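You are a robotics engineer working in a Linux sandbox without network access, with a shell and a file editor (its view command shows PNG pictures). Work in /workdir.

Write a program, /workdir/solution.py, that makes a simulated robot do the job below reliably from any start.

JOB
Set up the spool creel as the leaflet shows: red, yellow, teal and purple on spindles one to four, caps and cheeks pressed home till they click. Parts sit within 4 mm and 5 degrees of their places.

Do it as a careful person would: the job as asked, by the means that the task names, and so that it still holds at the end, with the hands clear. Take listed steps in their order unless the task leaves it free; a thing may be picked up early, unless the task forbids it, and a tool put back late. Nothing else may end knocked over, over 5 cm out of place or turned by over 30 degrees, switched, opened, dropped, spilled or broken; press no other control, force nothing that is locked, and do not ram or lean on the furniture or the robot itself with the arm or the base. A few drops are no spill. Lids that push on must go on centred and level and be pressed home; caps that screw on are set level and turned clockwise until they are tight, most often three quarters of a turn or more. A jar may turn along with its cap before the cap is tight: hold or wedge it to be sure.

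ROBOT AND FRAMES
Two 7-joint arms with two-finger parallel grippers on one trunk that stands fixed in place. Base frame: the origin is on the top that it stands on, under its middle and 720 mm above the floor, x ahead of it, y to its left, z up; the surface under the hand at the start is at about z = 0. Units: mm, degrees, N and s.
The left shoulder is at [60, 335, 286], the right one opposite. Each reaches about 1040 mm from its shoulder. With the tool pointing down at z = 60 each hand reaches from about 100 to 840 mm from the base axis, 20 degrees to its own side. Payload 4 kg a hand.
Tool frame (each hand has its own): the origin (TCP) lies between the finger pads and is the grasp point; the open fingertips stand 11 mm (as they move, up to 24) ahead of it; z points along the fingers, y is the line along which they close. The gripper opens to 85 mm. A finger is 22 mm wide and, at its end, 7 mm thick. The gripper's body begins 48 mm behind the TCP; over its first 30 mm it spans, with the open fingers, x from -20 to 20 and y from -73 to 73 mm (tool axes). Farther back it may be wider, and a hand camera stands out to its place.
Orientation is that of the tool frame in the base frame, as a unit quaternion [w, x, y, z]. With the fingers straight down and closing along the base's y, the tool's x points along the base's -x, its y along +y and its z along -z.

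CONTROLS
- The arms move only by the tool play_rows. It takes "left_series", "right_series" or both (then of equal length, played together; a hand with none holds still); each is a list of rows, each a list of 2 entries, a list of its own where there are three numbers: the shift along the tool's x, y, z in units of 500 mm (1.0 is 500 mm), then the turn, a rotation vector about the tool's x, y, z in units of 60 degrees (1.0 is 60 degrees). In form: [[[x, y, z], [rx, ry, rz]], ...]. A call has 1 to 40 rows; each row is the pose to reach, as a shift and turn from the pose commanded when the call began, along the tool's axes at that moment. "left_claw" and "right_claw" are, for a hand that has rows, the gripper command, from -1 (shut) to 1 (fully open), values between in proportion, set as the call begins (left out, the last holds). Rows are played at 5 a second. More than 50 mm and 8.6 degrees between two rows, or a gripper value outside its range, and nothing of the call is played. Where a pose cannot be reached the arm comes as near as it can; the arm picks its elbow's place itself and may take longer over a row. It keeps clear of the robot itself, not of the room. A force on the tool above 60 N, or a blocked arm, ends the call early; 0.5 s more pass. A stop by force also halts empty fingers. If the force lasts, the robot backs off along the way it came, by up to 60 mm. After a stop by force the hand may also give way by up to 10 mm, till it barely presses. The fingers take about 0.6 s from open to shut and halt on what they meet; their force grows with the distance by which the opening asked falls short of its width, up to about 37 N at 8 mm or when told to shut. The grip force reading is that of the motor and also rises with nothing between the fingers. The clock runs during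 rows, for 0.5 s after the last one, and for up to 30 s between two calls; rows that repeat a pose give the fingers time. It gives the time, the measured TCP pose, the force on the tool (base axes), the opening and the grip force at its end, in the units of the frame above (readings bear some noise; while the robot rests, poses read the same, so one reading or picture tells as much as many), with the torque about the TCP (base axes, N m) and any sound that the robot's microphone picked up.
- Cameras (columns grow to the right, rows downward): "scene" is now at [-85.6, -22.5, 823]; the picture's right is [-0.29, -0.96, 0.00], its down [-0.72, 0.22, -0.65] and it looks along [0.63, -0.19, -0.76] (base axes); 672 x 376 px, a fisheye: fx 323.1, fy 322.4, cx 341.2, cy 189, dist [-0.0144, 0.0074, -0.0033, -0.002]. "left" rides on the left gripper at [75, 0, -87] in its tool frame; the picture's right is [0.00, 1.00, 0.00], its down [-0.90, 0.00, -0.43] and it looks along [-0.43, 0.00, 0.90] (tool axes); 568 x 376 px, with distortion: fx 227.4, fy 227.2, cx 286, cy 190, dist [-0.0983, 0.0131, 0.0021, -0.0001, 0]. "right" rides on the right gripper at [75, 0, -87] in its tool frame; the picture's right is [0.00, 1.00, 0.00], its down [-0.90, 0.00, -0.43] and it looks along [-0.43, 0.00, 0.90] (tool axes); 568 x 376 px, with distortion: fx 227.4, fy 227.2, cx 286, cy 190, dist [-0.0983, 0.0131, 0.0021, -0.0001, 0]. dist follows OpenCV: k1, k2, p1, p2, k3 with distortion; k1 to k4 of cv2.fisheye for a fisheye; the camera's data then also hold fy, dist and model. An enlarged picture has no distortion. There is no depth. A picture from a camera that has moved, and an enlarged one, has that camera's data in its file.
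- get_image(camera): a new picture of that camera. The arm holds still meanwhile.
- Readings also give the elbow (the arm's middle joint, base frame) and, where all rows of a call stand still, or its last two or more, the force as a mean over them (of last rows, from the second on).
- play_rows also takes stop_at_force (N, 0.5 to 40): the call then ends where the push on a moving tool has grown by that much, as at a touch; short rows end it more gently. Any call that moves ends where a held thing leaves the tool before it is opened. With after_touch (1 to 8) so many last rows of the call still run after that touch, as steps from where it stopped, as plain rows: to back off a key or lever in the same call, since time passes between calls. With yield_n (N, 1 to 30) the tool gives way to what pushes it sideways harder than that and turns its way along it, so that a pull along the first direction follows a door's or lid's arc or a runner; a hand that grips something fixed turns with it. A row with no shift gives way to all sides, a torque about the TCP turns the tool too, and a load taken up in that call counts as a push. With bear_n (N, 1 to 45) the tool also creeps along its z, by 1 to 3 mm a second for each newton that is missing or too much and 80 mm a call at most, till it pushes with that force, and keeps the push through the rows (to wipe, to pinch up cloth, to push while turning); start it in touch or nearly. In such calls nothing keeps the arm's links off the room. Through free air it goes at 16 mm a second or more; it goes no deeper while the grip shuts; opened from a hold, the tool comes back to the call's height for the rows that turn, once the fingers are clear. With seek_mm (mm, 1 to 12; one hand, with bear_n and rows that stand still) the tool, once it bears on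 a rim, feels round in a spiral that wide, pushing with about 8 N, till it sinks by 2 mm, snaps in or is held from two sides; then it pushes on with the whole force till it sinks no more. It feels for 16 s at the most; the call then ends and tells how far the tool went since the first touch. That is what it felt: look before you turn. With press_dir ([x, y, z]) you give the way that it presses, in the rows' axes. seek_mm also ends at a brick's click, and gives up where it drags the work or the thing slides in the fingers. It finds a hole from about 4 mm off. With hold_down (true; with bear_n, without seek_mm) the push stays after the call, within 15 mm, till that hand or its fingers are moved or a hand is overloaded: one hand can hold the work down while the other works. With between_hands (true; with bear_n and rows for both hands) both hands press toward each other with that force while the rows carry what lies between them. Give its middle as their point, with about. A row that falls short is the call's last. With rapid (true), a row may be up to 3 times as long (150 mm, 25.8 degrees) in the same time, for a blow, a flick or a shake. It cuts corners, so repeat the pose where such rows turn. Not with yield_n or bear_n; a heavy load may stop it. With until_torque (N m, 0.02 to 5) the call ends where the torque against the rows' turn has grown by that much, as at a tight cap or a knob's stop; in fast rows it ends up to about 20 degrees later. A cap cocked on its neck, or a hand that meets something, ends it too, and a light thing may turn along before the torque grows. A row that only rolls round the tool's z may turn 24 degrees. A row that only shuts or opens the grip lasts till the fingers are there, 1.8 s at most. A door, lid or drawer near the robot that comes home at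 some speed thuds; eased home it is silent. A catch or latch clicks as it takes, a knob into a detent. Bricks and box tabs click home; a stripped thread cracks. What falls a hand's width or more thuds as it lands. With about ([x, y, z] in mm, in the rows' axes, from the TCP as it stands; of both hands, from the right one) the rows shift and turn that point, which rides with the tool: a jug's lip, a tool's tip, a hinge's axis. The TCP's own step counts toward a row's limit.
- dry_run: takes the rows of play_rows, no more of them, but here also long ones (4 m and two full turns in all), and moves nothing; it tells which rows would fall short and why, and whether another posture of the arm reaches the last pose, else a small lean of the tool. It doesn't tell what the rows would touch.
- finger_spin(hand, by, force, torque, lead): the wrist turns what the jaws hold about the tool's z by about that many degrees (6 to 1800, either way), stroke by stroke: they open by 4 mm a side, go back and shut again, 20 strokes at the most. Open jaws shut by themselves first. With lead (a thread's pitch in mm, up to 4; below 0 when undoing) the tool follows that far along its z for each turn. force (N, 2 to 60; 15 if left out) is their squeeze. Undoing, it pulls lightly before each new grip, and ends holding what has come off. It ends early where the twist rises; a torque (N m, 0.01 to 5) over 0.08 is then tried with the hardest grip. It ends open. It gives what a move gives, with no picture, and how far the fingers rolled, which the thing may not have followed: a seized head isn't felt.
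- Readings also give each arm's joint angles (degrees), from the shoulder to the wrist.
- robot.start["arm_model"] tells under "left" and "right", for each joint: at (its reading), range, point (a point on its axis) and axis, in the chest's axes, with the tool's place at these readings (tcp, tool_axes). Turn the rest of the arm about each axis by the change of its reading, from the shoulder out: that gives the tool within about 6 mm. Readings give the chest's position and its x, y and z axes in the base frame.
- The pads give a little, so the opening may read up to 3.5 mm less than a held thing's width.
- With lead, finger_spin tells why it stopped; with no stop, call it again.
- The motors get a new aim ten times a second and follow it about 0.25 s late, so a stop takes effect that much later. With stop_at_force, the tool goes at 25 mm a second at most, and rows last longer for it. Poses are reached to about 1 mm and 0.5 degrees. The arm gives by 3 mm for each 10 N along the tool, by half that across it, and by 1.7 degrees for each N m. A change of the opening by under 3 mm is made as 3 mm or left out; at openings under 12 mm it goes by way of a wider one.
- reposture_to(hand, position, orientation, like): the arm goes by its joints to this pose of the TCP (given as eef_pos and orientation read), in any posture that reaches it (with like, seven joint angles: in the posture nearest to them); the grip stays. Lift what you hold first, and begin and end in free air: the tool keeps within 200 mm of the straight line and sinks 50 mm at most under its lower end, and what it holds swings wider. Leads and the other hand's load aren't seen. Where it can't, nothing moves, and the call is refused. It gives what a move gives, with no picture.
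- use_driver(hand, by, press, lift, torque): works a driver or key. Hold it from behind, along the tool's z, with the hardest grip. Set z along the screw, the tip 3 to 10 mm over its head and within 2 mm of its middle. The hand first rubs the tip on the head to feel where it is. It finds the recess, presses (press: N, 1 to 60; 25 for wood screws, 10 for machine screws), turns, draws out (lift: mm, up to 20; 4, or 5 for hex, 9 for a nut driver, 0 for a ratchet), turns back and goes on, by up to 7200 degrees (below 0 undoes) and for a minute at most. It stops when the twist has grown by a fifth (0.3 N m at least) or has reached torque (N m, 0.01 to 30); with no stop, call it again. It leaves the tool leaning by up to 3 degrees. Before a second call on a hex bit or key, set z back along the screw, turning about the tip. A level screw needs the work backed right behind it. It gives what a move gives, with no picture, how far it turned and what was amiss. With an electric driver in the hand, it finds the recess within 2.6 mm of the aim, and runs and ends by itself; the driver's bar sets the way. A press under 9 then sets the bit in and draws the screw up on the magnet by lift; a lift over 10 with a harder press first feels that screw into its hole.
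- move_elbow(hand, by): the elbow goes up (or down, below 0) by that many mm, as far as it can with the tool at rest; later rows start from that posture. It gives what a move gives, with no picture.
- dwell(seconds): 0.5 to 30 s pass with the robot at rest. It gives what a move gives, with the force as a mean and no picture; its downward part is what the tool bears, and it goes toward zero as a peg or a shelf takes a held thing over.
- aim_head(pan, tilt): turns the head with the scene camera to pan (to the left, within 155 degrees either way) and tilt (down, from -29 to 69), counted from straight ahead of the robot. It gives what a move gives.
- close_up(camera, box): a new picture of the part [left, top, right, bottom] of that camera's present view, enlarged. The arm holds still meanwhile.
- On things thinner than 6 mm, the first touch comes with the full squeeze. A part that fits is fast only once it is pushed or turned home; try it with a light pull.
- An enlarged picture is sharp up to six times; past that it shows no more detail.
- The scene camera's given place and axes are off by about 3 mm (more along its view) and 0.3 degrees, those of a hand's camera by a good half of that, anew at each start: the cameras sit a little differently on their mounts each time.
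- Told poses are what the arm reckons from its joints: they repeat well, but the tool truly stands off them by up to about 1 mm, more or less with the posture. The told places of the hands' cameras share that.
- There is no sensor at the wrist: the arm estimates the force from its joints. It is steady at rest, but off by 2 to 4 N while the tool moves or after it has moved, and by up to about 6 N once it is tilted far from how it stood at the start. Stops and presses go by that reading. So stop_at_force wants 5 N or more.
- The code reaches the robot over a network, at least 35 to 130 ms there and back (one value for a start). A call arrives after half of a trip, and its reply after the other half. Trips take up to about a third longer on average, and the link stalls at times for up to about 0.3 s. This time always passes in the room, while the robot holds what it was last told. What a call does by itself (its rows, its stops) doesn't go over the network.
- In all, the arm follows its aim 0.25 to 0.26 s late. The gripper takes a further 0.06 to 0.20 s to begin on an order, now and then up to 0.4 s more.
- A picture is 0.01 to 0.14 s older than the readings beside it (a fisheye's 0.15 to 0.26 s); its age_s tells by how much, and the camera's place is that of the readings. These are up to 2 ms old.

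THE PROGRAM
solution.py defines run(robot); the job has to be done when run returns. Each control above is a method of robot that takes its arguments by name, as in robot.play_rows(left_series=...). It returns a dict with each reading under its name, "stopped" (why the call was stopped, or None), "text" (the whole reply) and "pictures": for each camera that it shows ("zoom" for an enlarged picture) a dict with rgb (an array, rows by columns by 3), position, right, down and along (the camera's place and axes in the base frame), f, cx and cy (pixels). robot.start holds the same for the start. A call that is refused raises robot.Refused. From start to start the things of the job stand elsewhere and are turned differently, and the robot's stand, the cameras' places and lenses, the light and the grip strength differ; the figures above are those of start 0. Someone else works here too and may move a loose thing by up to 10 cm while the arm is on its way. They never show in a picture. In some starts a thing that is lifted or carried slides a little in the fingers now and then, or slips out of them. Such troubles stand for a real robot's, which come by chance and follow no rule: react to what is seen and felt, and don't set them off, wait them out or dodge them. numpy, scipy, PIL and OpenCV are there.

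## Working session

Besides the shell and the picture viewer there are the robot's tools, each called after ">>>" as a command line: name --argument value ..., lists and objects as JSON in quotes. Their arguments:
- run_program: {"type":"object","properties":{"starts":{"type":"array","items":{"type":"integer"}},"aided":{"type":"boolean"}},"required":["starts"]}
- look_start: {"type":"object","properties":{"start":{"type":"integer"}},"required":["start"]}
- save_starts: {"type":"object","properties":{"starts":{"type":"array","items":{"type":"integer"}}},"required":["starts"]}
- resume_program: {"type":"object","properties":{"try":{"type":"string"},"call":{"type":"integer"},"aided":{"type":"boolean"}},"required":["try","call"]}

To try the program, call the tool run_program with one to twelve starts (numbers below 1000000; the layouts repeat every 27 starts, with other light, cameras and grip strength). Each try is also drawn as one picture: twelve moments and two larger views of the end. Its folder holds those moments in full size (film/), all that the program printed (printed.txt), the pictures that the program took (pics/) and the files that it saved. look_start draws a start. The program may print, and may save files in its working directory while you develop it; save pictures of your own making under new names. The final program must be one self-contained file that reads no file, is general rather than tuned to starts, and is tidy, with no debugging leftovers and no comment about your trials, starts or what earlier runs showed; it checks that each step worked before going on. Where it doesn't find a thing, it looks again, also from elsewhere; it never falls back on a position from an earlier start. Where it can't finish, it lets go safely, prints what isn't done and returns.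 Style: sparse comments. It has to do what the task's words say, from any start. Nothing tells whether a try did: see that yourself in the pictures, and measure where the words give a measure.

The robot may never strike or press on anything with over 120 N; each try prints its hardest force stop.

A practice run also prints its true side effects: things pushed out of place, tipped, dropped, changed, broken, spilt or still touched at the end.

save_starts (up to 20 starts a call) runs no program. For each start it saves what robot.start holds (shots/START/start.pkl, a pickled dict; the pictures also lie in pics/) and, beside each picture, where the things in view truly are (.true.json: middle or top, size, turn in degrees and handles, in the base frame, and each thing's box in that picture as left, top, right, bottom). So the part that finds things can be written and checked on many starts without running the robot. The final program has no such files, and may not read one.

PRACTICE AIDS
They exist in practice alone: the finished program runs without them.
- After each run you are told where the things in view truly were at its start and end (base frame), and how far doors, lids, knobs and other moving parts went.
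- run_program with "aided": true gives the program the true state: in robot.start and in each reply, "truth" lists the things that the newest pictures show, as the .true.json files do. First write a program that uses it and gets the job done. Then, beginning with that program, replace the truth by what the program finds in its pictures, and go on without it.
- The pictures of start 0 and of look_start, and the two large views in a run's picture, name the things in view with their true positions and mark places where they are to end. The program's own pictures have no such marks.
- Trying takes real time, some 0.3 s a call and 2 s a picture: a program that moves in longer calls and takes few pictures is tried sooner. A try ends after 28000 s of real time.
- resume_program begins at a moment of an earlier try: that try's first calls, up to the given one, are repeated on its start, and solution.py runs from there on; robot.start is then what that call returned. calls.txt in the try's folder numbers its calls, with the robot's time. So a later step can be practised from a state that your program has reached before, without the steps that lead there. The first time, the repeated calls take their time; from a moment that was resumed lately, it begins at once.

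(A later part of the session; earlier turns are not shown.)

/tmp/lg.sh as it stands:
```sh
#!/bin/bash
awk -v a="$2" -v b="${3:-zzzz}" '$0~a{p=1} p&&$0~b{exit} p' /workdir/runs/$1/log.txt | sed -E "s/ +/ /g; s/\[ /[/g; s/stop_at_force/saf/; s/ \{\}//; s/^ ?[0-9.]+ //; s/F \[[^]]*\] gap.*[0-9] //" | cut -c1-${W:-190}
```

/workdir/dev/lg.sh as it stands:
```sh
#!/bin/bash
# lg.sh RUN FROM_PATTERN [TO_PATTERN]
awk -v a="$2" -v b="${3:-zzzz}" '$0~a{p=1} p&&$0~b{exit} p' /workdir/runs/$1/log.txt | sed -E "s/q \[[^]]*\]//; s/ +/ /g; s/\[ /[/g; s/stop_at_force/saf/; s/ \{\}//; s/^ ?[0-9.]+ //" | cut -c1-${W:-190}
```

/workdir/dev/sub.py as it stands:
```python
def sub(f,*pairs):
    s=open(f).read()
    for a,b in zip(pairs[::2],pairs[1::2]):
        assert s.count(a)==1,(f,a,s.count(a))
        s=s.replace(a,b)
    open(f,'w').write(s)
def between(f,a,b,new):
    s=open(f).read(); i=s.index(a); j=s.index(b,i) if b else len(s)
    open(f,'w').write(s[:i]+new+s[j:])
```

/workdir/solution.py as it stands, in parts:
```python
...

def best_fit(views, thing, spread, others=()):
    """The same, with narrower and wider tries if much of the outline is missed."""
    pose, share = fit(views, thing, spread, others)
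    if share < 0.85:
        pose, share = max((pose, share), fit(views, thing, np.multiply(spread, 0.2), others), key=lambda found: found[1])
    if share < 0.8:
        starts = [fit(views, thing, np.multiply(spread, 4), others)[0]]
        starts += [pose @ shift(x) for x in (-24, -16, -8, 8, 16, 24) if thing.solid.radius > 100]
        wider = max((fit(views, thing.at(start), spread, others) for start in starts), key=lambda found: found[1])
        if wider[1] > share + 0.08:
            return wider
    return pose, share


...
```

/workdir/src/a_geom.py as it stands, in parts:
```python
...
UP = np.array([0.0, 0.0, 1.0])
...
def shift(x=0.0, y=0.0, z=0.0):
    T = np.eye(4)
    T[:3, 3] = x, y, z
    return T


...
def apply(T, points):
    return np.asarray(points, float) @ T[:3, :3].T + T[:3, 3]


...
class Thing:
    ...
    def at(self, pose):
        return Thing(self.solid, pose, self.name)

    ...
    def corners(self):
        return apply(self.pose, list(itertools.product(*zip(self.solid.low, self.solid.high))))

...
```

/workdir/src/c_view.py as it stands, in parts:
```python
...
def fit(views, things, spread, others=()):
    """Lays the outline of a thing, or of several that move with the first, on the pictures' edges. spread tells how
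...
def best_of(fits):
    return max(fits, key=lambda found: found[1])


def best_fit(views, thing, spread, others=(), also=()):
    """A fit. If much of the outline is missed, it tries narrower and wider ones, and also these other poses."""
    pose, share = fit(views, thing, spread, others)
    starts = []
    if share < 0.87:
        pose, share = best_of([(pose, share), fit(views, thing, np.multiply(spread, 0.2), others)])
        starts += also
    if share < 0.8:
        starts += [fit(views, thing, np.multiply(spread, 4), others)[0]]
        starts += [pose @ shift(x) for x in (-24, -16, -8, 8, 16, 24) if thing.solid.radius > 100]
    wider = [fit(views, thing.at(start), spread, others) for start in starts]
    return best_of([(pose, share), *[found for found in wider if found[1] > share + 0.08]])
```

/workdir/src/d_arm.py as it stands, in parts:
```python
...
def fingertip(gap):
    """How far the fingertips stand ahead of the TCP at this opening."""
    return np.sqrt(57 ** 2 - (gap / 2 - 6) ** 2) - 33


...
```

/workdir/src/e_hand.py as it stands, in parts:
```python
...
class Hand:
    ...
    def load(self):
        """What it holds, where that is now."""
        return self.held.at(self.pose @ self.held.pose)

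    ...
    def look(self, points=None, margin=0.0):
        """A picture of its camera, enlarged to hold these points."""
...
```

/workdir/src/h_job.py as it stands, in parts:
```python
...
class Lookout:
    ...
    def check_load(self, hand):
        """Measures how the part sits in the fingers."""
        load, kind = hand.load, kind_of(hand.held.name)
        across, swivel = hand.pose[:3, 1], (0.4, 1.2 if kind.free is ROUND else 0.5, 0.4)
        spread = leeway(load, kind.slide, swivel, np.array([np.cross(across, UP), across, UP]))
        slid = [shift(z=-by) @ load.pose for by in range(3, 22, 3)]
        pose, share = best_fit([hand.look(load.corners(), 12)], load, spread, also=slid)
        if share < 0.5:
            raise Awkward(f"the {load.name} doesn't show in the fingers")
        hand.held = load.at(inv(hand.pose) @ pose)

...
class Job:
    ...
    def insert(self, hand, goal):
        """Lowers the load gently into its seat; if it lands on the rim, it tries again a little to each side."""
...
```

```bash
cd /workdir && cat > /tmp/e.py <<'E'
import sys; sys.path.insert(0,'dev')
from sub import *
between('src/c_view.py','def best_fit(',None,'''def best_fit(views, thing, spread, others=()):
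    """A fit, with narrower and wider tries if much of the outline is missed."""
    pose, share = fit(views, thing, spread, others)
    if share < 0.85:
        pose, share = best_of([(pose, share), fit(views, thing, np.multiply(spread, 0.2), others)])
    if share < 0.8:
        starts = [fit(views, thing, np.multiply(spread, 4), others)[0]]
        starts += [pose @ shift(x) for x in (-24, -16, -8, 8, 16, 24) if thing.solid.radius > 100]
        wider = best_of(fit(views, thing.at(start), spread, others) for start in starts)
        if wider[1] > share + 0.08:
            return wider
    return pose, share
''')
sub('src/h_job.py','''        slid = [shift(z=-by) @ load.pose for by in range(3, 22, 3)]
        pose, share = best_fit([hand.look(load.corners(), 12)], load, spread, also=slid)
''','''        view, tips = hand.look(load.corners(), 12), apply(hand.pose, fingertip(hand.gap) * UP)
        pose, share = best_fit([view], load, spread)
        for sag in np.arange(3, load.corners()[:, 2].max() - tips[2] - 6, 3):
            slid = fit([view], load.at(shift(z=-sag) @ load.pose), spread)
            if slid[1] > share + 0.04:
                pose, share = slid
''')
E
python3 /tmp/e.py; /tmp/lg.sh 029_start59 '#418 STEP' '#466' | grep -v -E 'repo' | cut -c1-150 | head -24; /tmp/lg.sh 029_start64 '#227 STEP' '#238' | cut -c1-150; grep -E '#23[3-6] ' runs/029_start64/log.txt | sed -E "s/q \[[^]]*\]//; s/ +/ /g" | cut -c1-200
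```

```text
#418 STEP cheek 
#418 TAKE cheek 
#418 pick 0.2s none
#418 pick 0.1s (np.float64(5.2), 'right', [-12.0, 8.0, -0.0, 120.0, 4.0, 63.0, 14.0], 'spin', 180, 'tilt', 12, 'w', 12)
#418 pick 0.1s (np.float64(2.4), 'left', [72.0, 36.0, 30.0, 81.0, -29.0, 61.0, 55.0], 'spin', 0, 'tilt', 12, 'w', 12)
#418 FETCH cheek right 
#420 play r fetch 1 {'right_claw': -0.41} [294.1 -395.7 205.2] q [-8 8 4 121 3 63 15] 
#421 fit 120 fetch* cheek share 0.84 moved [0.01 3.01 -0.69 -0.04 -0.08 -0.01] at [291.59 -394.09 18.81] 4.7 err 
#421 fit 121 fetch* cheek share 0.87 moved [0.23 1.72 -0.02 -1.33 -0. 0.07] at [291.91 -395.36 19.48] 4.8 err 
#422 play r approach 8 {'saf': 10} [293. -393.9 115.5] q [-10 19 0 129 6 44 9] 
#423 fit 122 fetch* cheek share 0.87 moved [-0.18 1.33 -0.41 1.29 -0.05 -0.07] at [291.63 -394.06 19.04] 4.7 err 
#424 play r approach 6 {'saf': 10} [293.6 -393.8 72.6] q [-12 26 0 132 6 34 11] 
#425 play r fetch 2 {'right_claw': -1.0} [293.6 -393.8 72.6] q [-12 26 0 132 6 34 11] 
#426 play r fetch 2 {'saf': 20} [294.1 -393.5 87.7] q [-12 23 0 131 6 38 11] 
#427 play r fetch 7 [293. -394. 205.5] q [-12 8 -1 120 4 63 14] 
#428 fit 123 check_load* cheek share 0.90 moved [-0.2 -0.26 0.85 0.31 -0.24 0.18] at [291.09 -393.86 152.8 ] -175.1 err 
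#428 SET_ASIDE right 
#430 play r approach 10 {'saf': 10} [360.4 -159.1 95.5] q [27 30 -14 116 22 45 33] 
#431 play r set_aside 10 {'saf': 7} [361.3 -158.3 66. ] q [28 33 -12 117 24 41 31] STOP
#432 play r let_go 3 {'right_claw': -0.55} [361.4 -158.4 66. ] q [28 33 -12 117 24 41 31] 
#433 play r rise 6 [361.1 -158.5 164.4] q [25 22 -17 111 18 57 38] 
#433 !! take Hiccup the cheek had to be laid another way
#433 RECOVER 
#433 TAKE cheek 
#227 STEP cap 
#227 TAKE cap 
#227 pick 0.6s (np.float64(10.8), 'right', [51.0, 31.0, -30.0, 96.0, 18.0, 57.0, 78.0], 'spin', -15, 'tilt', 0, 'w', 21)
#227 FETCH cap right 
#228 repo r travel 0 [206. 100.1 168.7] q [51 32 -31 96 19 57 77] 
#229 play r fetch 1 {'right_claw': -0.2} [206.1 100.1 168.8] q [51 32 -31 96 19 57 77] 
#230 take_stock 0.2s cap0.73@209,105,0 cap0.72@309,87,0 cap0.47@312,39,0 cap0.52@356,61,0
#231 fit 66 fetch* cap share 0.90 moved [-0.37 -0.04 -0.1 -0. -0. 0. ] at [209.33 105.08 -0.14] 0.0 err 
#232 play r approach 9 {'saf': 10} [208.9 105. 54.6] q [54 43 -26 102 26 42 72] 
#233 fit 67 fetch* cap share 0.84 moved [0.03 -0.01 -0.08 -0. -0. 0. ] at [209.36 105.07 -0.21] 0.0 err 
#233 fit 68 fetch* cap share 0.84 moved [0. -0. -0.01 -0. -0. 0. ] at [209.33 105.08 -0.14] 0.0 err 
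#234 play r approach 5 {'saf': 10} [209.2 104.9 28.2] q [56 45 -24 103 28 38 70] 
#235 play r fetch 2 {'right_claw': -1.0} [209.2 105. 28.3] q [56 45 -24 103 28 38 70] 
#236 play r fetch 4 {'right_claw': -0.2} [209.2 105. 28.3] q [56 45 -24 103 28 38 70] 
#236 !! fetch Lost the cap doesn't come with the fingers
#236 RECOVER 
#237 play r rise 8 [209.8 104.8 160.9] q [50 33 -32 96 20 57 76] 
#237 HUNT cap
 500.5 #233 fit 67 fetch* cap share 0.84 moved [ 0.03 -0.01 -0.08 -0. -0. 0. ] at [209.36 105.07 -0.21] 0.0 err 
 500.5 #233 fit 68 fetch* cap share 0.84 moved [ 0. -0. -0.01 -0. -0. 0. ] at [209.33 105.08 -0.14] 0.0 err 
 503.1 #234 play r approach 5 {'stop_at_force': 10} [209.2 104.9 28.2] F [-1.7 1. 0.7] gap 33.9 0.1 
 504.5 #235 play r fetch 2 {'right_claw': -1.0} [209.2 105. 28.3] F [-1.7 1. 0.7] gap 0.0 23.8 
 506.3 #236 play r fetch 4 {'right_claw': -0.2} [209.2 105. 28.3] F [-1.7 1. 0.8] gap 33.9 0.0 
 506.3 #236 !! fetch Lost the cap doesn't come with the fingers
 506.3 #236 RECOVER 
```

```bash
cd /workdir && ls && wc -l src/* && cat dev/build.sh && cat src/a_geom.py src/b_parts.py
```

```text
__pycache__
dev
fits
pics
runs
shots
solution.py
src
start0
  208 src/a_geom.py
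   37 src/b_parts.py
  181 src/c_view.py
   83 src/c_xfind.py
  120 src/d_arm.py
  150 src/e_hand.py
  272 src/f_bench.py
  221 src/g_plan.py
  435 src/h_job.py
 1707 total
#!/bin/bash
# build.sh [extra files]: library plus a development script
cd /workdir; cat src/?_*.py "$@" > solution.py
"""Sets up the spool creel: washers, spools, caps, cheeks, reed and tension bars, in the leaflet's order."""
import contextlib
import dataclasses
import functools
import itertools
import re

import cv2
import numpy as np
from scipy.ndimage import gaussian_filter1d
from scipy.optimize import least_squares
from scipy.spatial.transform import Rotation

UP = np.array([0.0, 0.0, 1.0])


# ---------------------------------------------------------------- poses (4 x 4, mm and degrees)

def shift(x=0.0, y=0.0, z=0.0):
    T = np.eye(4)
    T[:3, 3] = x, y, z
    return T


def turn(x=0.0, y=0.0, z=0.0):
    T = np.eye(4)
    T[:3, :3] = Rotation.from_rotvec([x, y, z], degrees=True).as_matrix()
    return T


def inv(T):
    return np.linalg.inv(T)


def apply(T, points):
    return np.asarray(points, float) @ T[:3, :3].T + T[:3, 3]


def rotvec(T):
    return Rotation.from_matrix(T[:3, :3]).as_rotvec(degrees=True)


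def unit(v):
    return v / np.maximum(np.linalg.norm(v, axis=-1, keepdims=True), 1e-9)


def yaw_of(T):
    return np.degrees(np.arctan2(T[1, 0], T[0, 0]))


def lean_of(T):
    return np.degrees(np.arccos(np.clip(T[2, 2], -1, 1)))


def apart(A, B):
    return np.linalg.norm(A[:3, 3] - B[:3, 3])


def numbers(T):
    return np.r_[T[:3, 3], rotvec(T)]


def pose_of(six):
    return shift(*six[:3]) @ turn(*six[3:])


def blend(A, B, t):
    T = A @ turn(*rotvec(inv(A) @ B) * t)
    T[:3, 3] = A[:3, 3] + (B[:3, 3] - A[:3, 3]) * t
    return T


# ---------------------------------------------------------------- shapes

class Piece:
    """A box, or a cylinder along one axis, between two corners; a cut one is taken out of its solid."""

    def __init__(self, x, y, z, axis=None, cut=False, drawn=True):
        span = np.array([(-s, s) if np.isscalar(s) else s for s in (x, y, z)], float)
        self.middle, self.half = span.mean(1), np.ptp(span, axis=1) / 2
        self.axis, self.cut, self.drawn = axis, cut, drawn

    def distance(self, points):
        p = np.abs(points - self.middle)
        if self.axis is None:
            d = p - self.half
        else:
            a, b, c = self.axis, (self.axis + 1) % 3, (self.axis + 2) % 3
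            d = np.stack([p[..., a] - self.half[a], np.hypot(p[..., b], p[..., c]) - self.half[b]], -1)
        return np.linalg.norm(np.maximum(d, 0), axis=-1) + np.minimum(d.max(-1), 0)

    def creases(self, step):
        """Yields points, their tangents and two normals of the faces that meet there."""
        E = np.eye(3)
        if self.axis is None:
            for a, s, t in itertools.product(range(3), (-1, 1), (-1, 1)):
                u, v = E[(a + 1) % 3] * s, E[(a + 2) % 3] * t
                points = self.middle + (u + v) * self.half + self.along(a, step)
                yield [np.broadcast_to(w, points.shape) for w in (points, E[a], u, v)]
            return
        a, radius = self.axis, self.half[(self.axis + 1) % 3]
        angle = np.linspace(0, 2 * np.pi, max(24, int(2 * np.pi * radius / step)), endpoint=False)[:, None]
        out = np.cos(angle) * E[(a + 1) % 3] + np.sin(angle) * E[(a + 2) % 3]
        for s in (-1, 1):
            points = self.middle + out * radius + E[a] * s * self.half[a]
            yield [np.broadcast_to(w, points.shape) for w in (points, np.cross(E[a], out), out, E[a] * s)]

    def flanks(self, eye, step):
        """Yields the two lines where a cylinder's side turns away from the eye."""
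        axis, radius = np.eye(3)[self.axis], self.half[(self.axis + 1) % 3]
        to_eye = (eye - self.middle) * (1 - axis)
        cos = radius / max(np.linalg.norm(to_eye), 1e-6)
        for s in (-1, 1) if cos < 0.7 else ():
            out = unit(to_eye) * cos + np.cross(axis, unit(to_eye)) * s * np.sqrt(1 - cos ** 2)
            points = self.middle + out * radius + self.along(self.axis, step)
            yield [np.broadcast_to(w, points.shape) for w in (points, axis, out)]

    def along(self, a, step):
        n = max(2, int(2 * self.half[a] / step))
        return np.outer((2 * np.arange(n) + 1) / n - 1, np.eye(3)[a] * self.half[a])


class Tent(Piece):
    """A box whose sides along y lean in and meet at its top."""

    def distance(self, points):
        folded = np.array(points, float)
        rise = (folded[..., 2] - self.middle[2]) / self.half[2] + 1
        folded[..., 1] = np.abs(folded[..., 1]) + rise / 2 * self.half[1]
        return super().distance(folded)


class Solid:
    def __init__(self, *pieces, step=2.0):
        self.pieces, self.step = pieces, step
        self.low = np.min([p.middle - p.half for p in pieces if not p.cut], 0)
        self.high = np.max([p.middle + p.half for p in pieces if not p.cut], 0)
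        self.middle, self.radius = (self.low + self.high) / 2, np.linalg.norm(self.high - self.low) / 2
        self.sharp = None

    def distance(self, points):
        d = np.min([p.distance(points) for p in self.pieces if not p.cut], 0)
        return np.max([d] + [0.02 - p.distance(points) for p in self.pieces if p.cut], 0)

    def outline(self, eye):
        """Points, tangents and outward directions of the edges that may show from the eye."""
        if self.sharp is None:
            found = [edge for p in self.pieces if p.drawn for edge in p.creases(self.step)]
            P, T, U, V = (np.concatenate(c) for c in zip(*found))
            sides = np.array([s * U + t * V for s in (-1, 1) for t in (-1, 1)])
            empty = self.distance(P + 0.2 * sides) > 0
            keep = empty.sum(0) % 2 == 1
            self.sharp = P[keep], T[keep], unit((sides * empty[..., None]).sum(0))[keep]
        lines = [line for p in self.pieces if p.drawn and p.axis is not None and not p.cut
                 for line in p.flanks(eye, self.step)]
        return [np.concatenate(c) for c in zip(self.sharp, *lines)]

    def balls(self):
        """Rows of x, y, z and radius that fill the solid, with the corners of its boxes."""
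        rows = []
        for p in self.pieces:
            if p.cut:
                continue
            r = p.half.min()
            n = np.ceil(2 * (p.half - r) / max(1.3 * r, 7)).astype(int) + 1
            grid = np.array(list(itertools.product(*map(np.linspace, r - p.half, p.half - r, n)))) + p.middle
            grid = grid[p.distance(grid) < 0.5 - r]
            rim = np.concatenate([edge[0][::1 if p.axis is None else 2] for edge in p.creases(1e3)])
            if p.axis is None:
                rim = p.middle + p.half * np.array(list(itertools.product((-1, 1), repeat=3)))
            rows += [np.c_[grid, np.full(len(grid), r)], np.c_[rim, np.zeros(len(rim))]]
        return np.concatenate(rows)


class Thing:
    def __init__(self, solid, pose, name=""):
        self.solid, self.pose, self.name = solid, pose, name

    @property
    def middle(self):
        return apply(self.pose, self.solid.middle)

    def at(self, pose):
        return Thing(self.solid, pose, self.name)

    def boxed(self, margin):
        return Thing(Solid(Piece(*zip(self.solid.low - margin, self.solid.high + margin))), self.pose)

    def corners(self):
        return apply(self.pose, list(itertools.product(*zip(self.solid.low, self.solid.high))))

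    def distance(self, points):
        return self.solid.distance((points - self.pose[:3, 3]) @ self.pose[:3, :3])

    def hides(self, points, eye):
        """Which of the points this thing hides from the eye."""
        to_eye, reach = unit(eye - points), np.linalg.norm(eye - points, axis=1)
        near = np.linalg.norm(np.cross(self.middle - points, to_eye), axis=1) < self.solid.radius
        live, gone, hidden = np.flatnonzero(near), np.zeros(len(points)), np.zeros(len(points), bool)
        for _ in range(60):
            if not len(live):
                break
            d = self.distance(points[live] + to_eye[live] * gone[live, None])
            hidden[live[d < 0]] = True
            gone[live] += np.maximum(d, 0.8)
            live = live[(d >= 0) & (gone[live] < reach[live])]
        return hidden


# ---------------------------------------------------------------- the kit's parts, each in its own frame

DECK, TIP = 24.0, 115.6
SPINDLES = [(x, 47.0) for x in (-105, -35, 35, 105)]
SLOTS = [(x, -40.0) for x in (-100, 100)]
PEGS = [(x, 0.0) for x in (-81, -27, 27, 81)]
YARNS = ("red", "yellow", "teal", "purple")
CHEEK_PLACES = [(-65.0, 95.0), (45.0, 95.0)]


def about(middle, half):
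    return middle - half, middle + half


BASE = Solid(Piece(145, 80, (0, DECK)),
             *[Piece(about(x, 4), about(y, 4), (DECK - 1, TIP - 2.3), axis=2) for x, y in SPINDLES],
             *[Piece(about(x, 2.5), about(y, 2.5), (TIP - 3, TIP), axis=2) for x, y in SPINDLES],
             *[Piece(about(x, 6.27), about(y, 20.3), (10, DECK), cut=True) for x, y in SLOTS], step=3)
WASHER = Solid(Piece(18.95, 18.95, (0, 5), axis=2), Piece(4.6, 4.6, (0, 5), axis=2, cut=True))
SPOOL = Solid(Piece(26, 26, (0, 5), axis=2), Piece(24.4, 24.4, (1, 69), axis=2), Piece(26, 26, (65, 70), axis=2),
              Piece(5.1, 5.1, (0, 70), axis=2, cut=True))
CAP = Solid(Piece(10.4, 10.4, (0, 15.8), axis=2), Piece(7.5, 7.5, (15, 17.8), axis=2, drawn=False),
            Piece(4.4, 4.4, (15, 19.8), axis=2), Piece(4.2, 4.2, (0, 12), axis=2, cut=True), step=1)
CHEEK = Solid(Piece(36, 6, (0, 12)), Piece(20, 6, (-13, 1), drawn=False),
              *[Piece(about(x, 16.2), 6, (12, 36.3)) for x in (-19.8, 19.8)],
              *[Piece(about(s * x, half - inset), 6, (36.3, top)) for s in (-1, 1)
                for x, half in ((9.55, 5.95), (31.25, 4.75)) for inset, top in ((0, 54.3), (1.5, 58.3))])
REED = Solid(Piece(107.7, 3, (0, 61.6)), *[Piece(about(x, 3), 7.2, (0, 61.6)) for x in (-110.5, 110.5)], step=3)
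BAR = Solid(Piece(108.5, 4.6, 4.6, axis=0), Piece(115.6, 4.4, 4.4, axis=0, drawn=False),
            *[Piece(about(x, 3), 8.3, 8.3, axis=0) for x in (-110.5, 110.5)])
BOARD = Solid(Piece(110, (-35, 85), (0, 8)),
              *[Piece(about(x, r), r, (7, top), axis=2, drawn=False) for x, _ in PEGS for r, top in ((3, 28), (8, 16))], step=3)
RACK = Solid(Piece(115, 120, (0, 6)), Piece(110, (79, 111), (5, 20), drawn=False),
             *[Piece(about(x, 6), (-110, 50), (5, 28), drawn=False) for x in (-60, 60)], step=3)
LEAFLET = Solid(Tent(212, 100, (0, 278), drawn=False))
```

```bash
cd /workdir && cat src/h_job.py
```

```text
# ---------------------------------------------------------------- looking for things

class Lookout:
    def __init__(self, robot, bench, planner):
        self.robot, self.bench, self.planner, self.hands = robot, bench, planner, bench.hands
        self.vantages = []

    def overview(self):
        """Three enlarged pictures of the head's camera that cover the table."""
        eye = self.robot.get_image(camera="scene")["pictures"]["scene"]
        K = np.array([[eye["f"], 0, eye["cx"]], [0, eye["fy"], eye["cy"]], [0, 0, 1]])
        axes, views = np.array([eye[k] for k in ("right", "down", "along")]), []
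        for y in (-480, 0, 480):
            points = (grid((-40, 720), (y - 380, y + 380), 380.0).reshape(1, -1, 3) - eye["position"]) @ axes.T
            pixels = cv2.fisheye.projectPoints(points, np.zeros(3), np.zeros(3), K, np.array(eye["dist"], float))[0][0]
            box = np.clip([pixels.min(0), pixels.max(0)], 0, eye["rgb"].shape[1::-1]).astype(int).ravel().tolist()
            views.append(View(self.robot.close_up(camera="scene", box=box)["pictures"]["zoom"]))
        return views

    def survey(self):
        for hand in self.hands:
            hand.swing(hand.joints, PARKED)
        self.hands[0].call("aim_head", pan=0, tilt=69)
        views = self.overview()
        self.bench.find_fixtures(views)
        self.bench.find_walls(views)
        self.bench.take_stock(views)

    def prepare(self):
        """Whatever is still missing of the first survey and the cameras' calibration."""
        bench = self.bench
        if not bench.fixtures:
            self.survey()
        self.search(lambda: len(bench.fixtures) == len(FIXTURES), bench.spots.mean(0))
        if len(bench.fixtures) < len(FIXTURES):
            raise Hopeless("a part of the kit is not to be seen")
        for hand in self.hands:
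            if not hand.calibrated:
                self.calibrate(hand)

    def look_at(self, point, distance, hands=None, seen_from=(), part=None):
        """Brings the camera of the better placed hand over the point."""
        options = [(*self.planner.vantage(hand, point, distance, seen_from, part), hand) for hand in hands or self.hands]
        cost, posture, hand = min(options, key=lambda option: option[0])
        if not np.isfinite(cost):
            raise Hiccup("no camera gets a view of that place")
        self.planner.go(hand, posture)
        return hand

    def search(self, found, near, name=None, reach=None):
        """Looks over the table until found() holds, also for a fallen part of that name: over all that is within
        reach of a place, or else over what hasn't been seen yet."""
        bench = self.bench
        left = np.linalg.norm(bench.spots - near * [1, 1, 0], axis=1) < reach if reach else bench.unseen
        while not found() and left.any():
            spots = bench.spots[left]
            crowd = np.linalg.norm(spots[:, None] - spots, axis=2) < 150
            chosen = crowd[(np.minimum(crowd.sum(1), 20) / (200 + np.linalg.norm(spots - near, axis=1))).argmax()]
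            left[np.flatnonzero(left)[chosen]] = False
            point = spots[chosen].mean(0)
            try:
                hand = self.look_at(point, 400, None, [T for p, T in self.vantages if np.linalg.norm(p - point) < 120])
            except Hiccup:
                continue
            self.vantages.append((point, hand.pose))
            if len(bench.fixtures) < len(FIXTURES):
                bench.find_fixtures([hand.look()])
            view, area = self.scan(hand, point, 200)
            if not reach:
                bench.take_stock([view], *area)
            if name and not found():
                self.find_fallen(hand, view, name, area)

    def scan(self, hand, point, reach):
        area = about(point[0], reach), about(point[1], reach)
        return hand.look(grid(*area, reach).reshape(-1, 3)), area

    def second_view(self, hand, part):
        self.look_at(part.middle, 200 + part.solid.radius / 2, [hand], [hand.pose], part)
        return hand.look(part.corners(), 30)

    def find_fallen(self, hand, view, name, area):
        """Tries each way that the part might lie, level or propped up, and confirms the best from another side."""
        bench, things = self.bench, self.bench.things()

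        def ranked(views, trials, least, overlap):
            results = []
            for part, spread, bonus in trials:
                pose, share = fit(views, part, spread, things)
                if share > least and bench.has_room_for(part.at(pose), overlap):
                    results.append((share + bonus, (part.at(pose), spread, bonus)))
            return [trial for _, trial in sorted(results, key=lambda result: -result[0])]

        guesses = [new_part(name, guess) for guess in bench.guesses(view, name, *area)]
        trials = [(part, leeway(part, shifts, turns), bonus) for part in guesses if view.shows(part, things) > 0.3
                  for shifts, turns, bonus in (((4, 4, 0.7), (0, 0, 6), 0.08), ((5, 5, 4), (6, 6, 6), 0))]
        likely = ranked([view], trials, 0.6, 8)
        for _ in range(2):
            if likely:
                second = self.second_view(hand, likely[0][0])
                shown = [second.shows(trial[0], things) > 0.3 for trial in likely]
                closer = ranked([view, second], list(itertools.compress(likely, shown))[:8], 0.6, 8)
                for part, spread, _ in ranked([view, second], closer, 0.7, 3):
                    if fit([second], part, spread / 10, things)[1] > 0.65:
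                        return bench.fallen.append(part)
                likely = [trial for trial, done in zip(likely[1:], shown[1:]) if not done]

    def hunt(self, lost):
        """Looks for a part around the place where it was last known."""
        bench = self.bench
        bench.forget(lost)
        known = len(bench.named(lost.name))
        for reach in (110, 260):
            self.search(lambda: len(bench.named(lost.name)) > known, lost.middle, lost.name, reach)

    def find_again(self, hand, name, spread, company=()):
        """Fits a fixture, with the parts in its company, to a picture: where it was, or else where its colours are."""
        thing = self.bench.fixtures[name]
        view = hand.look(thing.corners(), 40)

        def fitted(pose, spread):
            thing.pose = pose
            mounted = [part for part in self.bench.assembled() if part.name in company]
            others = [t for t in self.bench.things(thing) if t.name not in company]
            return fit([view], [thing, *mounted], spread, [*others, hand.load] if hand.held else others)

        before = on_table(thing.pose)
        pose, share = fitted(before, spread)
        if share < 0.8:
            view = hand.look()
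            for _, guess in PATTERNS[name].search([view], about(before[0, 3], 130), about(before[1, 3], 130)):
                other = fitted(guess, (8, 8, 1, 0.1, 0.1, 3))
                if other[1] > share + 0.1:
                    pose, share = other
        thing.pose = on_table(pose) if share > 0.45 else before
        if share <= 0.45:
            raise Hiccup(f"the {name} doesn't show clearly")
        return pose, view

    def calibrate(self, hand):
        """Finds how the camera sits on its mount, from views of the base from four sides."""
        base, tools, seen = self.bench.base, [], []
        for _ in range(4):
            self.look_at(base.middle, 290, [hand], tools)
            tools.append(hand.pose)
            pose, view = self.find_again(hand, "base", (6, 6, 2, 0.3, 0.3, 2))
            seen.append(fit([view], base.at(pose), (1, 1, 2, 0.4, 0.4, 0.4), self.bench.things(base))[0])

        def misfit(x):
            X, B = pose_of(x[:6]), shift(*x[6:9]) @ turn(z=x[9]) @ shift(z=50)
            errors = [numbers(inv(B) @ W @ X @ inv(W) @ S @ shift(z=50)) / np.repeat([0.5, 0.1], 3)
                      for W, S in zip(tools, seen)]
            return np.r_[np.ravel(errors), x[:6] / np.repeat([2, 0.25], 3), x[8] / 0.7]

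        best = least_squares(misfit, np.r_[np.zeros(6), base.pose[:3, 3], yaw_of(base.pose)])
        if np.abs(best.fun).max() > 4:
            raise Hiccup("the views of the base disagree")
        hand.correction, hand.calibrated = pose_of(best.x[:6]), True
        base.pose = shift(*best.x[6:8]) @ turn(z=best.x[9])

    def study(self, name):
        """Measures the board or the rack from near by; what is in the rack goes with it."""
        bench, fixture = self.bench, self.bench.fixtures[name]
        hand, before = self.look_at(fixture.middle, 330), fixture.pose
        bench.studied.add(name)
        self.find_again(hand, name, (7, 7, 0.5, 0.1, 0.1, 3))
        for part in bench.racked if name == "rack" else ():
            part.pose = fixture.pose @ inv(before) @ part.pose

    def next_part(self, name):
        """The part of that name to take next: one that has fallen, or else the one seen best."""
        bench = self.bench
        store = "rack" if any(part.name == name for part in bench.racked) else "board"
        if store not in bench.studied:
            self.study(store)
        for _ in range(3):
            self.search(lambda: bench.named(name), bench.base.middle, name)
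            if bench.named(name):
                return max(bench.named(name), key=lambda part: round(bench.scores.get(part, 1), 1))
            bench.unseen[:] = True
        raise Hopeless(f"no {name} is to be seen")

    def sight(self, hand, part):
        """Looks over the place of a loose part, and returns the part as it now stands."""
        if part not in self.bench.loose:
            return part
        known = len(self.bench.named(part.name))
        view, area = self.scan(hand, part.middle, 130)
        self.bench.take_stock([view], *area)
        for there in self.bench.named(part.name):
            if apart(there.pose, part.pose) < 22:
                return there
        if len(self.bench.named(part.name)) < known:
            raise Lost(part, "is gone")
        raise Hiccup(f"the {part.name} has been moved")

    def check_load(self, hand):
        """Measures how the part sits in the fingers."""
        load, kind = hand.load, kind_of(hand.held.name)
        across, swivel = hand.pose[:3, 1], (0.4, 1.2 if kind.free is ROUND else 0.5, 0.4)
        spread = leeway(load, kind.slide, swivel, np.array([np.cross(across, UP), across, UP]))
        view, tips = hand.look(load.corners(), 12), apply(hand.pose, fingertip(hand.gap) * UP)
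        pose, share = best_fit([view], load, spread)
        for sag in np.arange(3, load.corners()[:, 2].max() - tips[2] - 6, 3):
            slid = fit([view], load.at(shift(z=-sag) @ load.pose), spread)
            if slid[1] > share + 0.04:
                pose, share = slid
        if share < 0.5:
            raise Awkward(f"the {load.name} doesn't show in the fingers")
        hand.held = load.at(inv(hand.pose) @ pose)

    def examine(self, hand, part):
        """Measures a part that has been let go; a long or half hidden one from two sides."""
        kind, things = kind_of(part.name), self.bench.things(part)
        views = [hand.look(part.corners(), 15)]
        spread = np.multiply((0.8, 0.8, 1.2, 0.8, 0.8, 0.5), kind.free)
        pose, share = best_fit(views, part, spread, things)
        if kind.long or share < 0.8 or misplacement(part, pose) > SEATED or views[0].shows(part, things) < 0.3:
            pose, share = best_fit([*views, self.second_view(hand, part)], part, spread, things)
        if share < 0.6:
            raise Lost(part, "is not where it was let go")
        part.pose = pose


# ---------------------------------------------------------------- the job

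SEATED = 3.0
TRIES = 20
HOPS = [(0, 0), (1, 0), (-1, 0), (0, 1), (0, -1), (1, 1), (-1, -1), (1, -1), (-1, 1)]


class Job:
    def __init__(self, robot):
        reading, self.sounds = dict(robot.start), []
        self.hands = [Hand(robot, side, reading, self.sounds) for side in ("left", "right")]
        self.bench = Bench(self.hands)
        self.planner = Planner(self.bench)
        self.lookout = Lookout(robot, self.bench, self.planner)

    @property
    def holder(self):
        return next((hand for hand in self.hands if hand.held), None)

    @property
    def clicked(self):
        return self.sounds[-1:] == ["snap"]

    def fetch(self, part, hand, posture, spin, grasp):
        """Takes up a part, as planned."""
        bench, kind = self.bench, kind_of(part.name)
        self.planner.go(hand, posture)
        hand.open(grasp.opening, rest=1)
        part, views = self.lookout.sight(hand, part), []
        level = np.abs(part.pose[2, :3]).max() > 0.9999
        spread = leeway(part, (3, 3, 0.8), (0, 0, 2)) if level else leeway(part, (2, 2, 2), (2, 2, 2))
        if part in bench.racked:
            spread = np.multiply((3, 1.5, 0.7, 1.5, 0.2, 1), kind.free)
        for near in (False, True):
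            views.append(hand.look(part.corners(), 15))
            pose, share = best_fit(views, part, spread, bench.things(part))
            if share < 0.65 and (near or views[0].shows(part, bench.things(part)) > 0.3):
                raise Lost(part, "doesn't show clearly")
            part.pose = pose
            tool = part.pose @ spin @ grasp.pose
            track = upward(tool[None], lift_of(part))
            if not np.isfinite(self.planner.room_for(track, grasp.opening, part, least=-0.7)[0]):
                raise Hiccup(f"there is no room for the fingers at the {part.name}")
            height = 0 if near else part.corners()[:, 2].max() + 12 - hand.lowest(tool)
            hand.approach(shift(z=hand.pose[2, 3] - tool[2, 3]) @ tool, shift(z=height) @ tool, rest=2)
        hand.open(0, rest=2)
        held = inv(hand.pose) @ part.pose @ spin
        held[1, 3] = inv(grasp.pose)[1, 3]
        if abs(hand.gap - grasp.width + 1) > 4 or hand.move(shift(z=15) @ tool, stop_at_force=20)["stopped"]:
            hand.open(grasp.opening)
            raise Lost(part, "doesn't come with the fingers")
        bench.forget(part)
        hand.held, hand.grasp = part.at(held), grasp
        hand.move(shift(z=max(lift_of(part), 15)) @ tool)

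    def aim(self, hand, seat):
        """Brings the load beside its seat and measures both. Returns the pose that the load has to reach."""
        base, kind = self.bench.base, kind_of(hand.held.name)
        for _ in range(4):
            posture, goal = self.planner.place(hand, base.pose @ seat)
            planned, goal = goal @ inv(hand.held.pose), inv(base.pose) @ goal
            self.planner.go(hand, posture)
            self.lookout.check_load(hand)
            pose, _ = self.lookout.find_again(hand, "base", (4, 4, 0.7, 0.1, 0.1, 1), ["cheek"] * kind.long)
            if np.all(np.abs(numbers(inv(planned) @ pose @ goal @ inv(hand.held.pose))) < 8):
                break
        pose = shift(z=pose[2, 3]) @ on_table(pose)
        if not kind.long:
            mouth = apply(pose @ seat, [(x, y, kind.entry - d) for x in (-22, 22) for y in (-22, 22) for d in (0, 20)])
            pose = fit([hand.look(mouth)], base.at(pose), (0.5, 0.5, 0.2, 0, 0, 0), [*self.bench.things(base), hand.load])[0]
        return pose @ goal

    def insert(self, hand, goal):
        """Lowers the load gently into its seat; if it lands on the rim, it tries again a little to each side."""
        kind, let_go = kind_of(hand.held.name), hand.grasp.let_go
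        seated = goal @ inv(hand.held.pose)
        inside, deep = seated[2, 3] + kind.entry - 10, seated[2, 3] + max(let_go + 4, 0.4 * kind.entry)
        hand.approach(shift(z=hand.pose[2, 3] - seated[2, 3]) @ seated, shift(z=kind.entry + 6) @ seated)
        for hop in HOPS:
            tool = shift(*goal[:2, :2] @ hop * kind.hop) @ seated
            hand.settle(shift(z=kind.entry + 4) @ tool)
            hand.move(*[shift(z=(let_go or -3) + z) @ tool for z in np.linspace(7, 0, 6)], step=3.0, stop_at_force=8)
            if deep < hand.pose[2, 3] < inside:
                hand.move(shift(z=seated[2, 3] + let_go - hand.pose[2, 3]) @ hand.pose, step=3.0, stop_at_force=15, yield_n=3)
            if hand.pose[2, 3] < deep:
                return
            hand.move(shift(z=5) @ hand.pose)
        raise Awkward(f"the {hand.held.name} doesn't find its way in")

    def let_go(self, hand, pose):
        """Leaves the load at that pose, and returns it."""
        part, hand.held = hand.held.at(pose), None
        self.bench.fallen.append(part)
        hand.open(hand.grasp.width + kind_of(part.name).slack, rest=3)
        self.rise(hand)
        return part

    def rise(self, hand):
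        by = CARRY - hand.lowest(hand.pose)
        if by > 2:
            hand.move(shift(z=by) @ hand.pose)

    def press(self, part):
        """Presses a part from above with shut fingertips until it clicks. Returns the hand."""
        hand, posture, tool = self.planner.pressing(part)
        hand.open(0, rest=1)
        self.planner.go(hand, posture)
        hand.approach(shift(z=10) @ tool)
        hand.move(shift(z=-8) @ tool, step=4.0, stop_at_force=8)
        for force in (30, 45):
            if not self.clicked:
                hand.move(hand.pose, rest=7, bear_n=force, press_dir=(-UP @ tool[:3, :3]).tolist())
        hand.move(shift(z=15) @ hand.pose)
        hand.open(50, rest=1)
        self.rise(hand)
        return hand

    def set_aside(self, hand, rests):
        """Sets the load down on the first of these resting places that the arm can reach."""
        for rest in rests:
            with contextlib.suppress(Awkward):
                posture, goal = self.planner.place(hand, rest)
                self.planner.go(hand, posture)
                tool = goal @ inv(hand.held.pose)
                hand.approach(shift(z=hand.pose[2, 3] - tool[2, 3]) @ tool, shift(z=30) @ tool)
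                hand.move(shift(z=-5) @ tool, step=4.0, stop_at_force=7)
                return self.let_go(hand, goal)
        raise Hiccup(f"there is no place to set the {hand.held.name} down")

    def take(self, part, seat):
        """Fetches a part in a grasp that suits its seat. If there is none, it lays the part in a better place."""
        cost, *plan = self.planner.pick(part, seat)
        if np.isfinite(cost):
            return self.fetch(part, *plan)
        rest, plan = self.planner.relay(part, seat)
        self.fetch(part, *plan)
        self.lookout.check_load(self.holder)
        self.set_aside(self.holder, [rest])
        raise Hiccup(f"the {part.name} had to be laid another way")

    def attempt(self, name, seat):
        bench, kind = self.bench, kind_of(name)

        def sits(part, pressed):
            return misplacement(part, bench.base.pose @ seat) < SEATED + 2 * (kind.clicks and not pressed)

        self.lookout.prepare()
        if not self.holder:
            part = self.lookout.next_part(name)
            if not sits(part, pressed=False):
                self.take(part, bench.base.pose @ seat)
        hand = self.holder
        if hand:
            self.insert(hand, self.aim(hand, seat))
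            part = self.let_go(hand, bench.base.pose @ seat)
        self.lookout.examine(hand or self.lookout.look_at(part.middle, 250, part=part), part)
        if kind.clicks and not self.clicked and sits(part, pressed=False):
            self.lookout.examine(self.press(part.at(bench.base.pose @ seat)), part)
        if not sits(part, pressed=True):
            raise Hiccup(f"the {name} doesn't sit in its place")
        if kind.clicks and not self.clicked:
            raise Hiccup(f"the {name} doesn't click")
        bench.forget(part)
        bench.placed.append(part.at(seat))

    def recover(self, trouble):
        self.planner.shunned += self.planner.tried
        for hand in self.hands:
            self.rise(hand)
        if isinstance(trouble, Awkward) and self.holder:
            self.lookout.hunt(self.set_aside(self.holder, self.planner.resting_places(self.holder.load)))
        if isinstance(trouble, Lost):
            self.lookout.hunt(trouble.part)

    def step(self, name, seat):
        self.sounds.clear()
        self.planner.shunned.clear()
        trouble = None
        for _ in range(TRIES):
            try:
                if trouble:
                    self.recover(trouble)
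                return self.attempt(name, seat)
            except Hiccup as hiccup:
                trouble = hiccup
        raise Hopeless(str(trouble))

    def withdraw(self):
        """Sets down whatever is still held, and takes both hands clear."""
        for hand in self.hands:
            try:
                self.rise(hand)
                if hand.held:
                    self.set_aside(hand, self.planner.resting_places(hand.load))
                self.planner.travel(hand, PARKED)
            except Hiccup as hiccup:
                print(f"The {hand.side} hand stays where it is: {hiccup}.")


def run(robot):
    job = Job(robot)
    try:
        while job.bench.remaining():
            job.step(*job.bench.remaining()[0])
    except Hopeless as reason:
        print(f"Stopped: {reason}.")
    job.withdraw()
    missing = [name for name, _ in job.bench.remaining()]
    print("Not done: " + ", ".join(missing) + "." if missing else "The creel is set up.")
```

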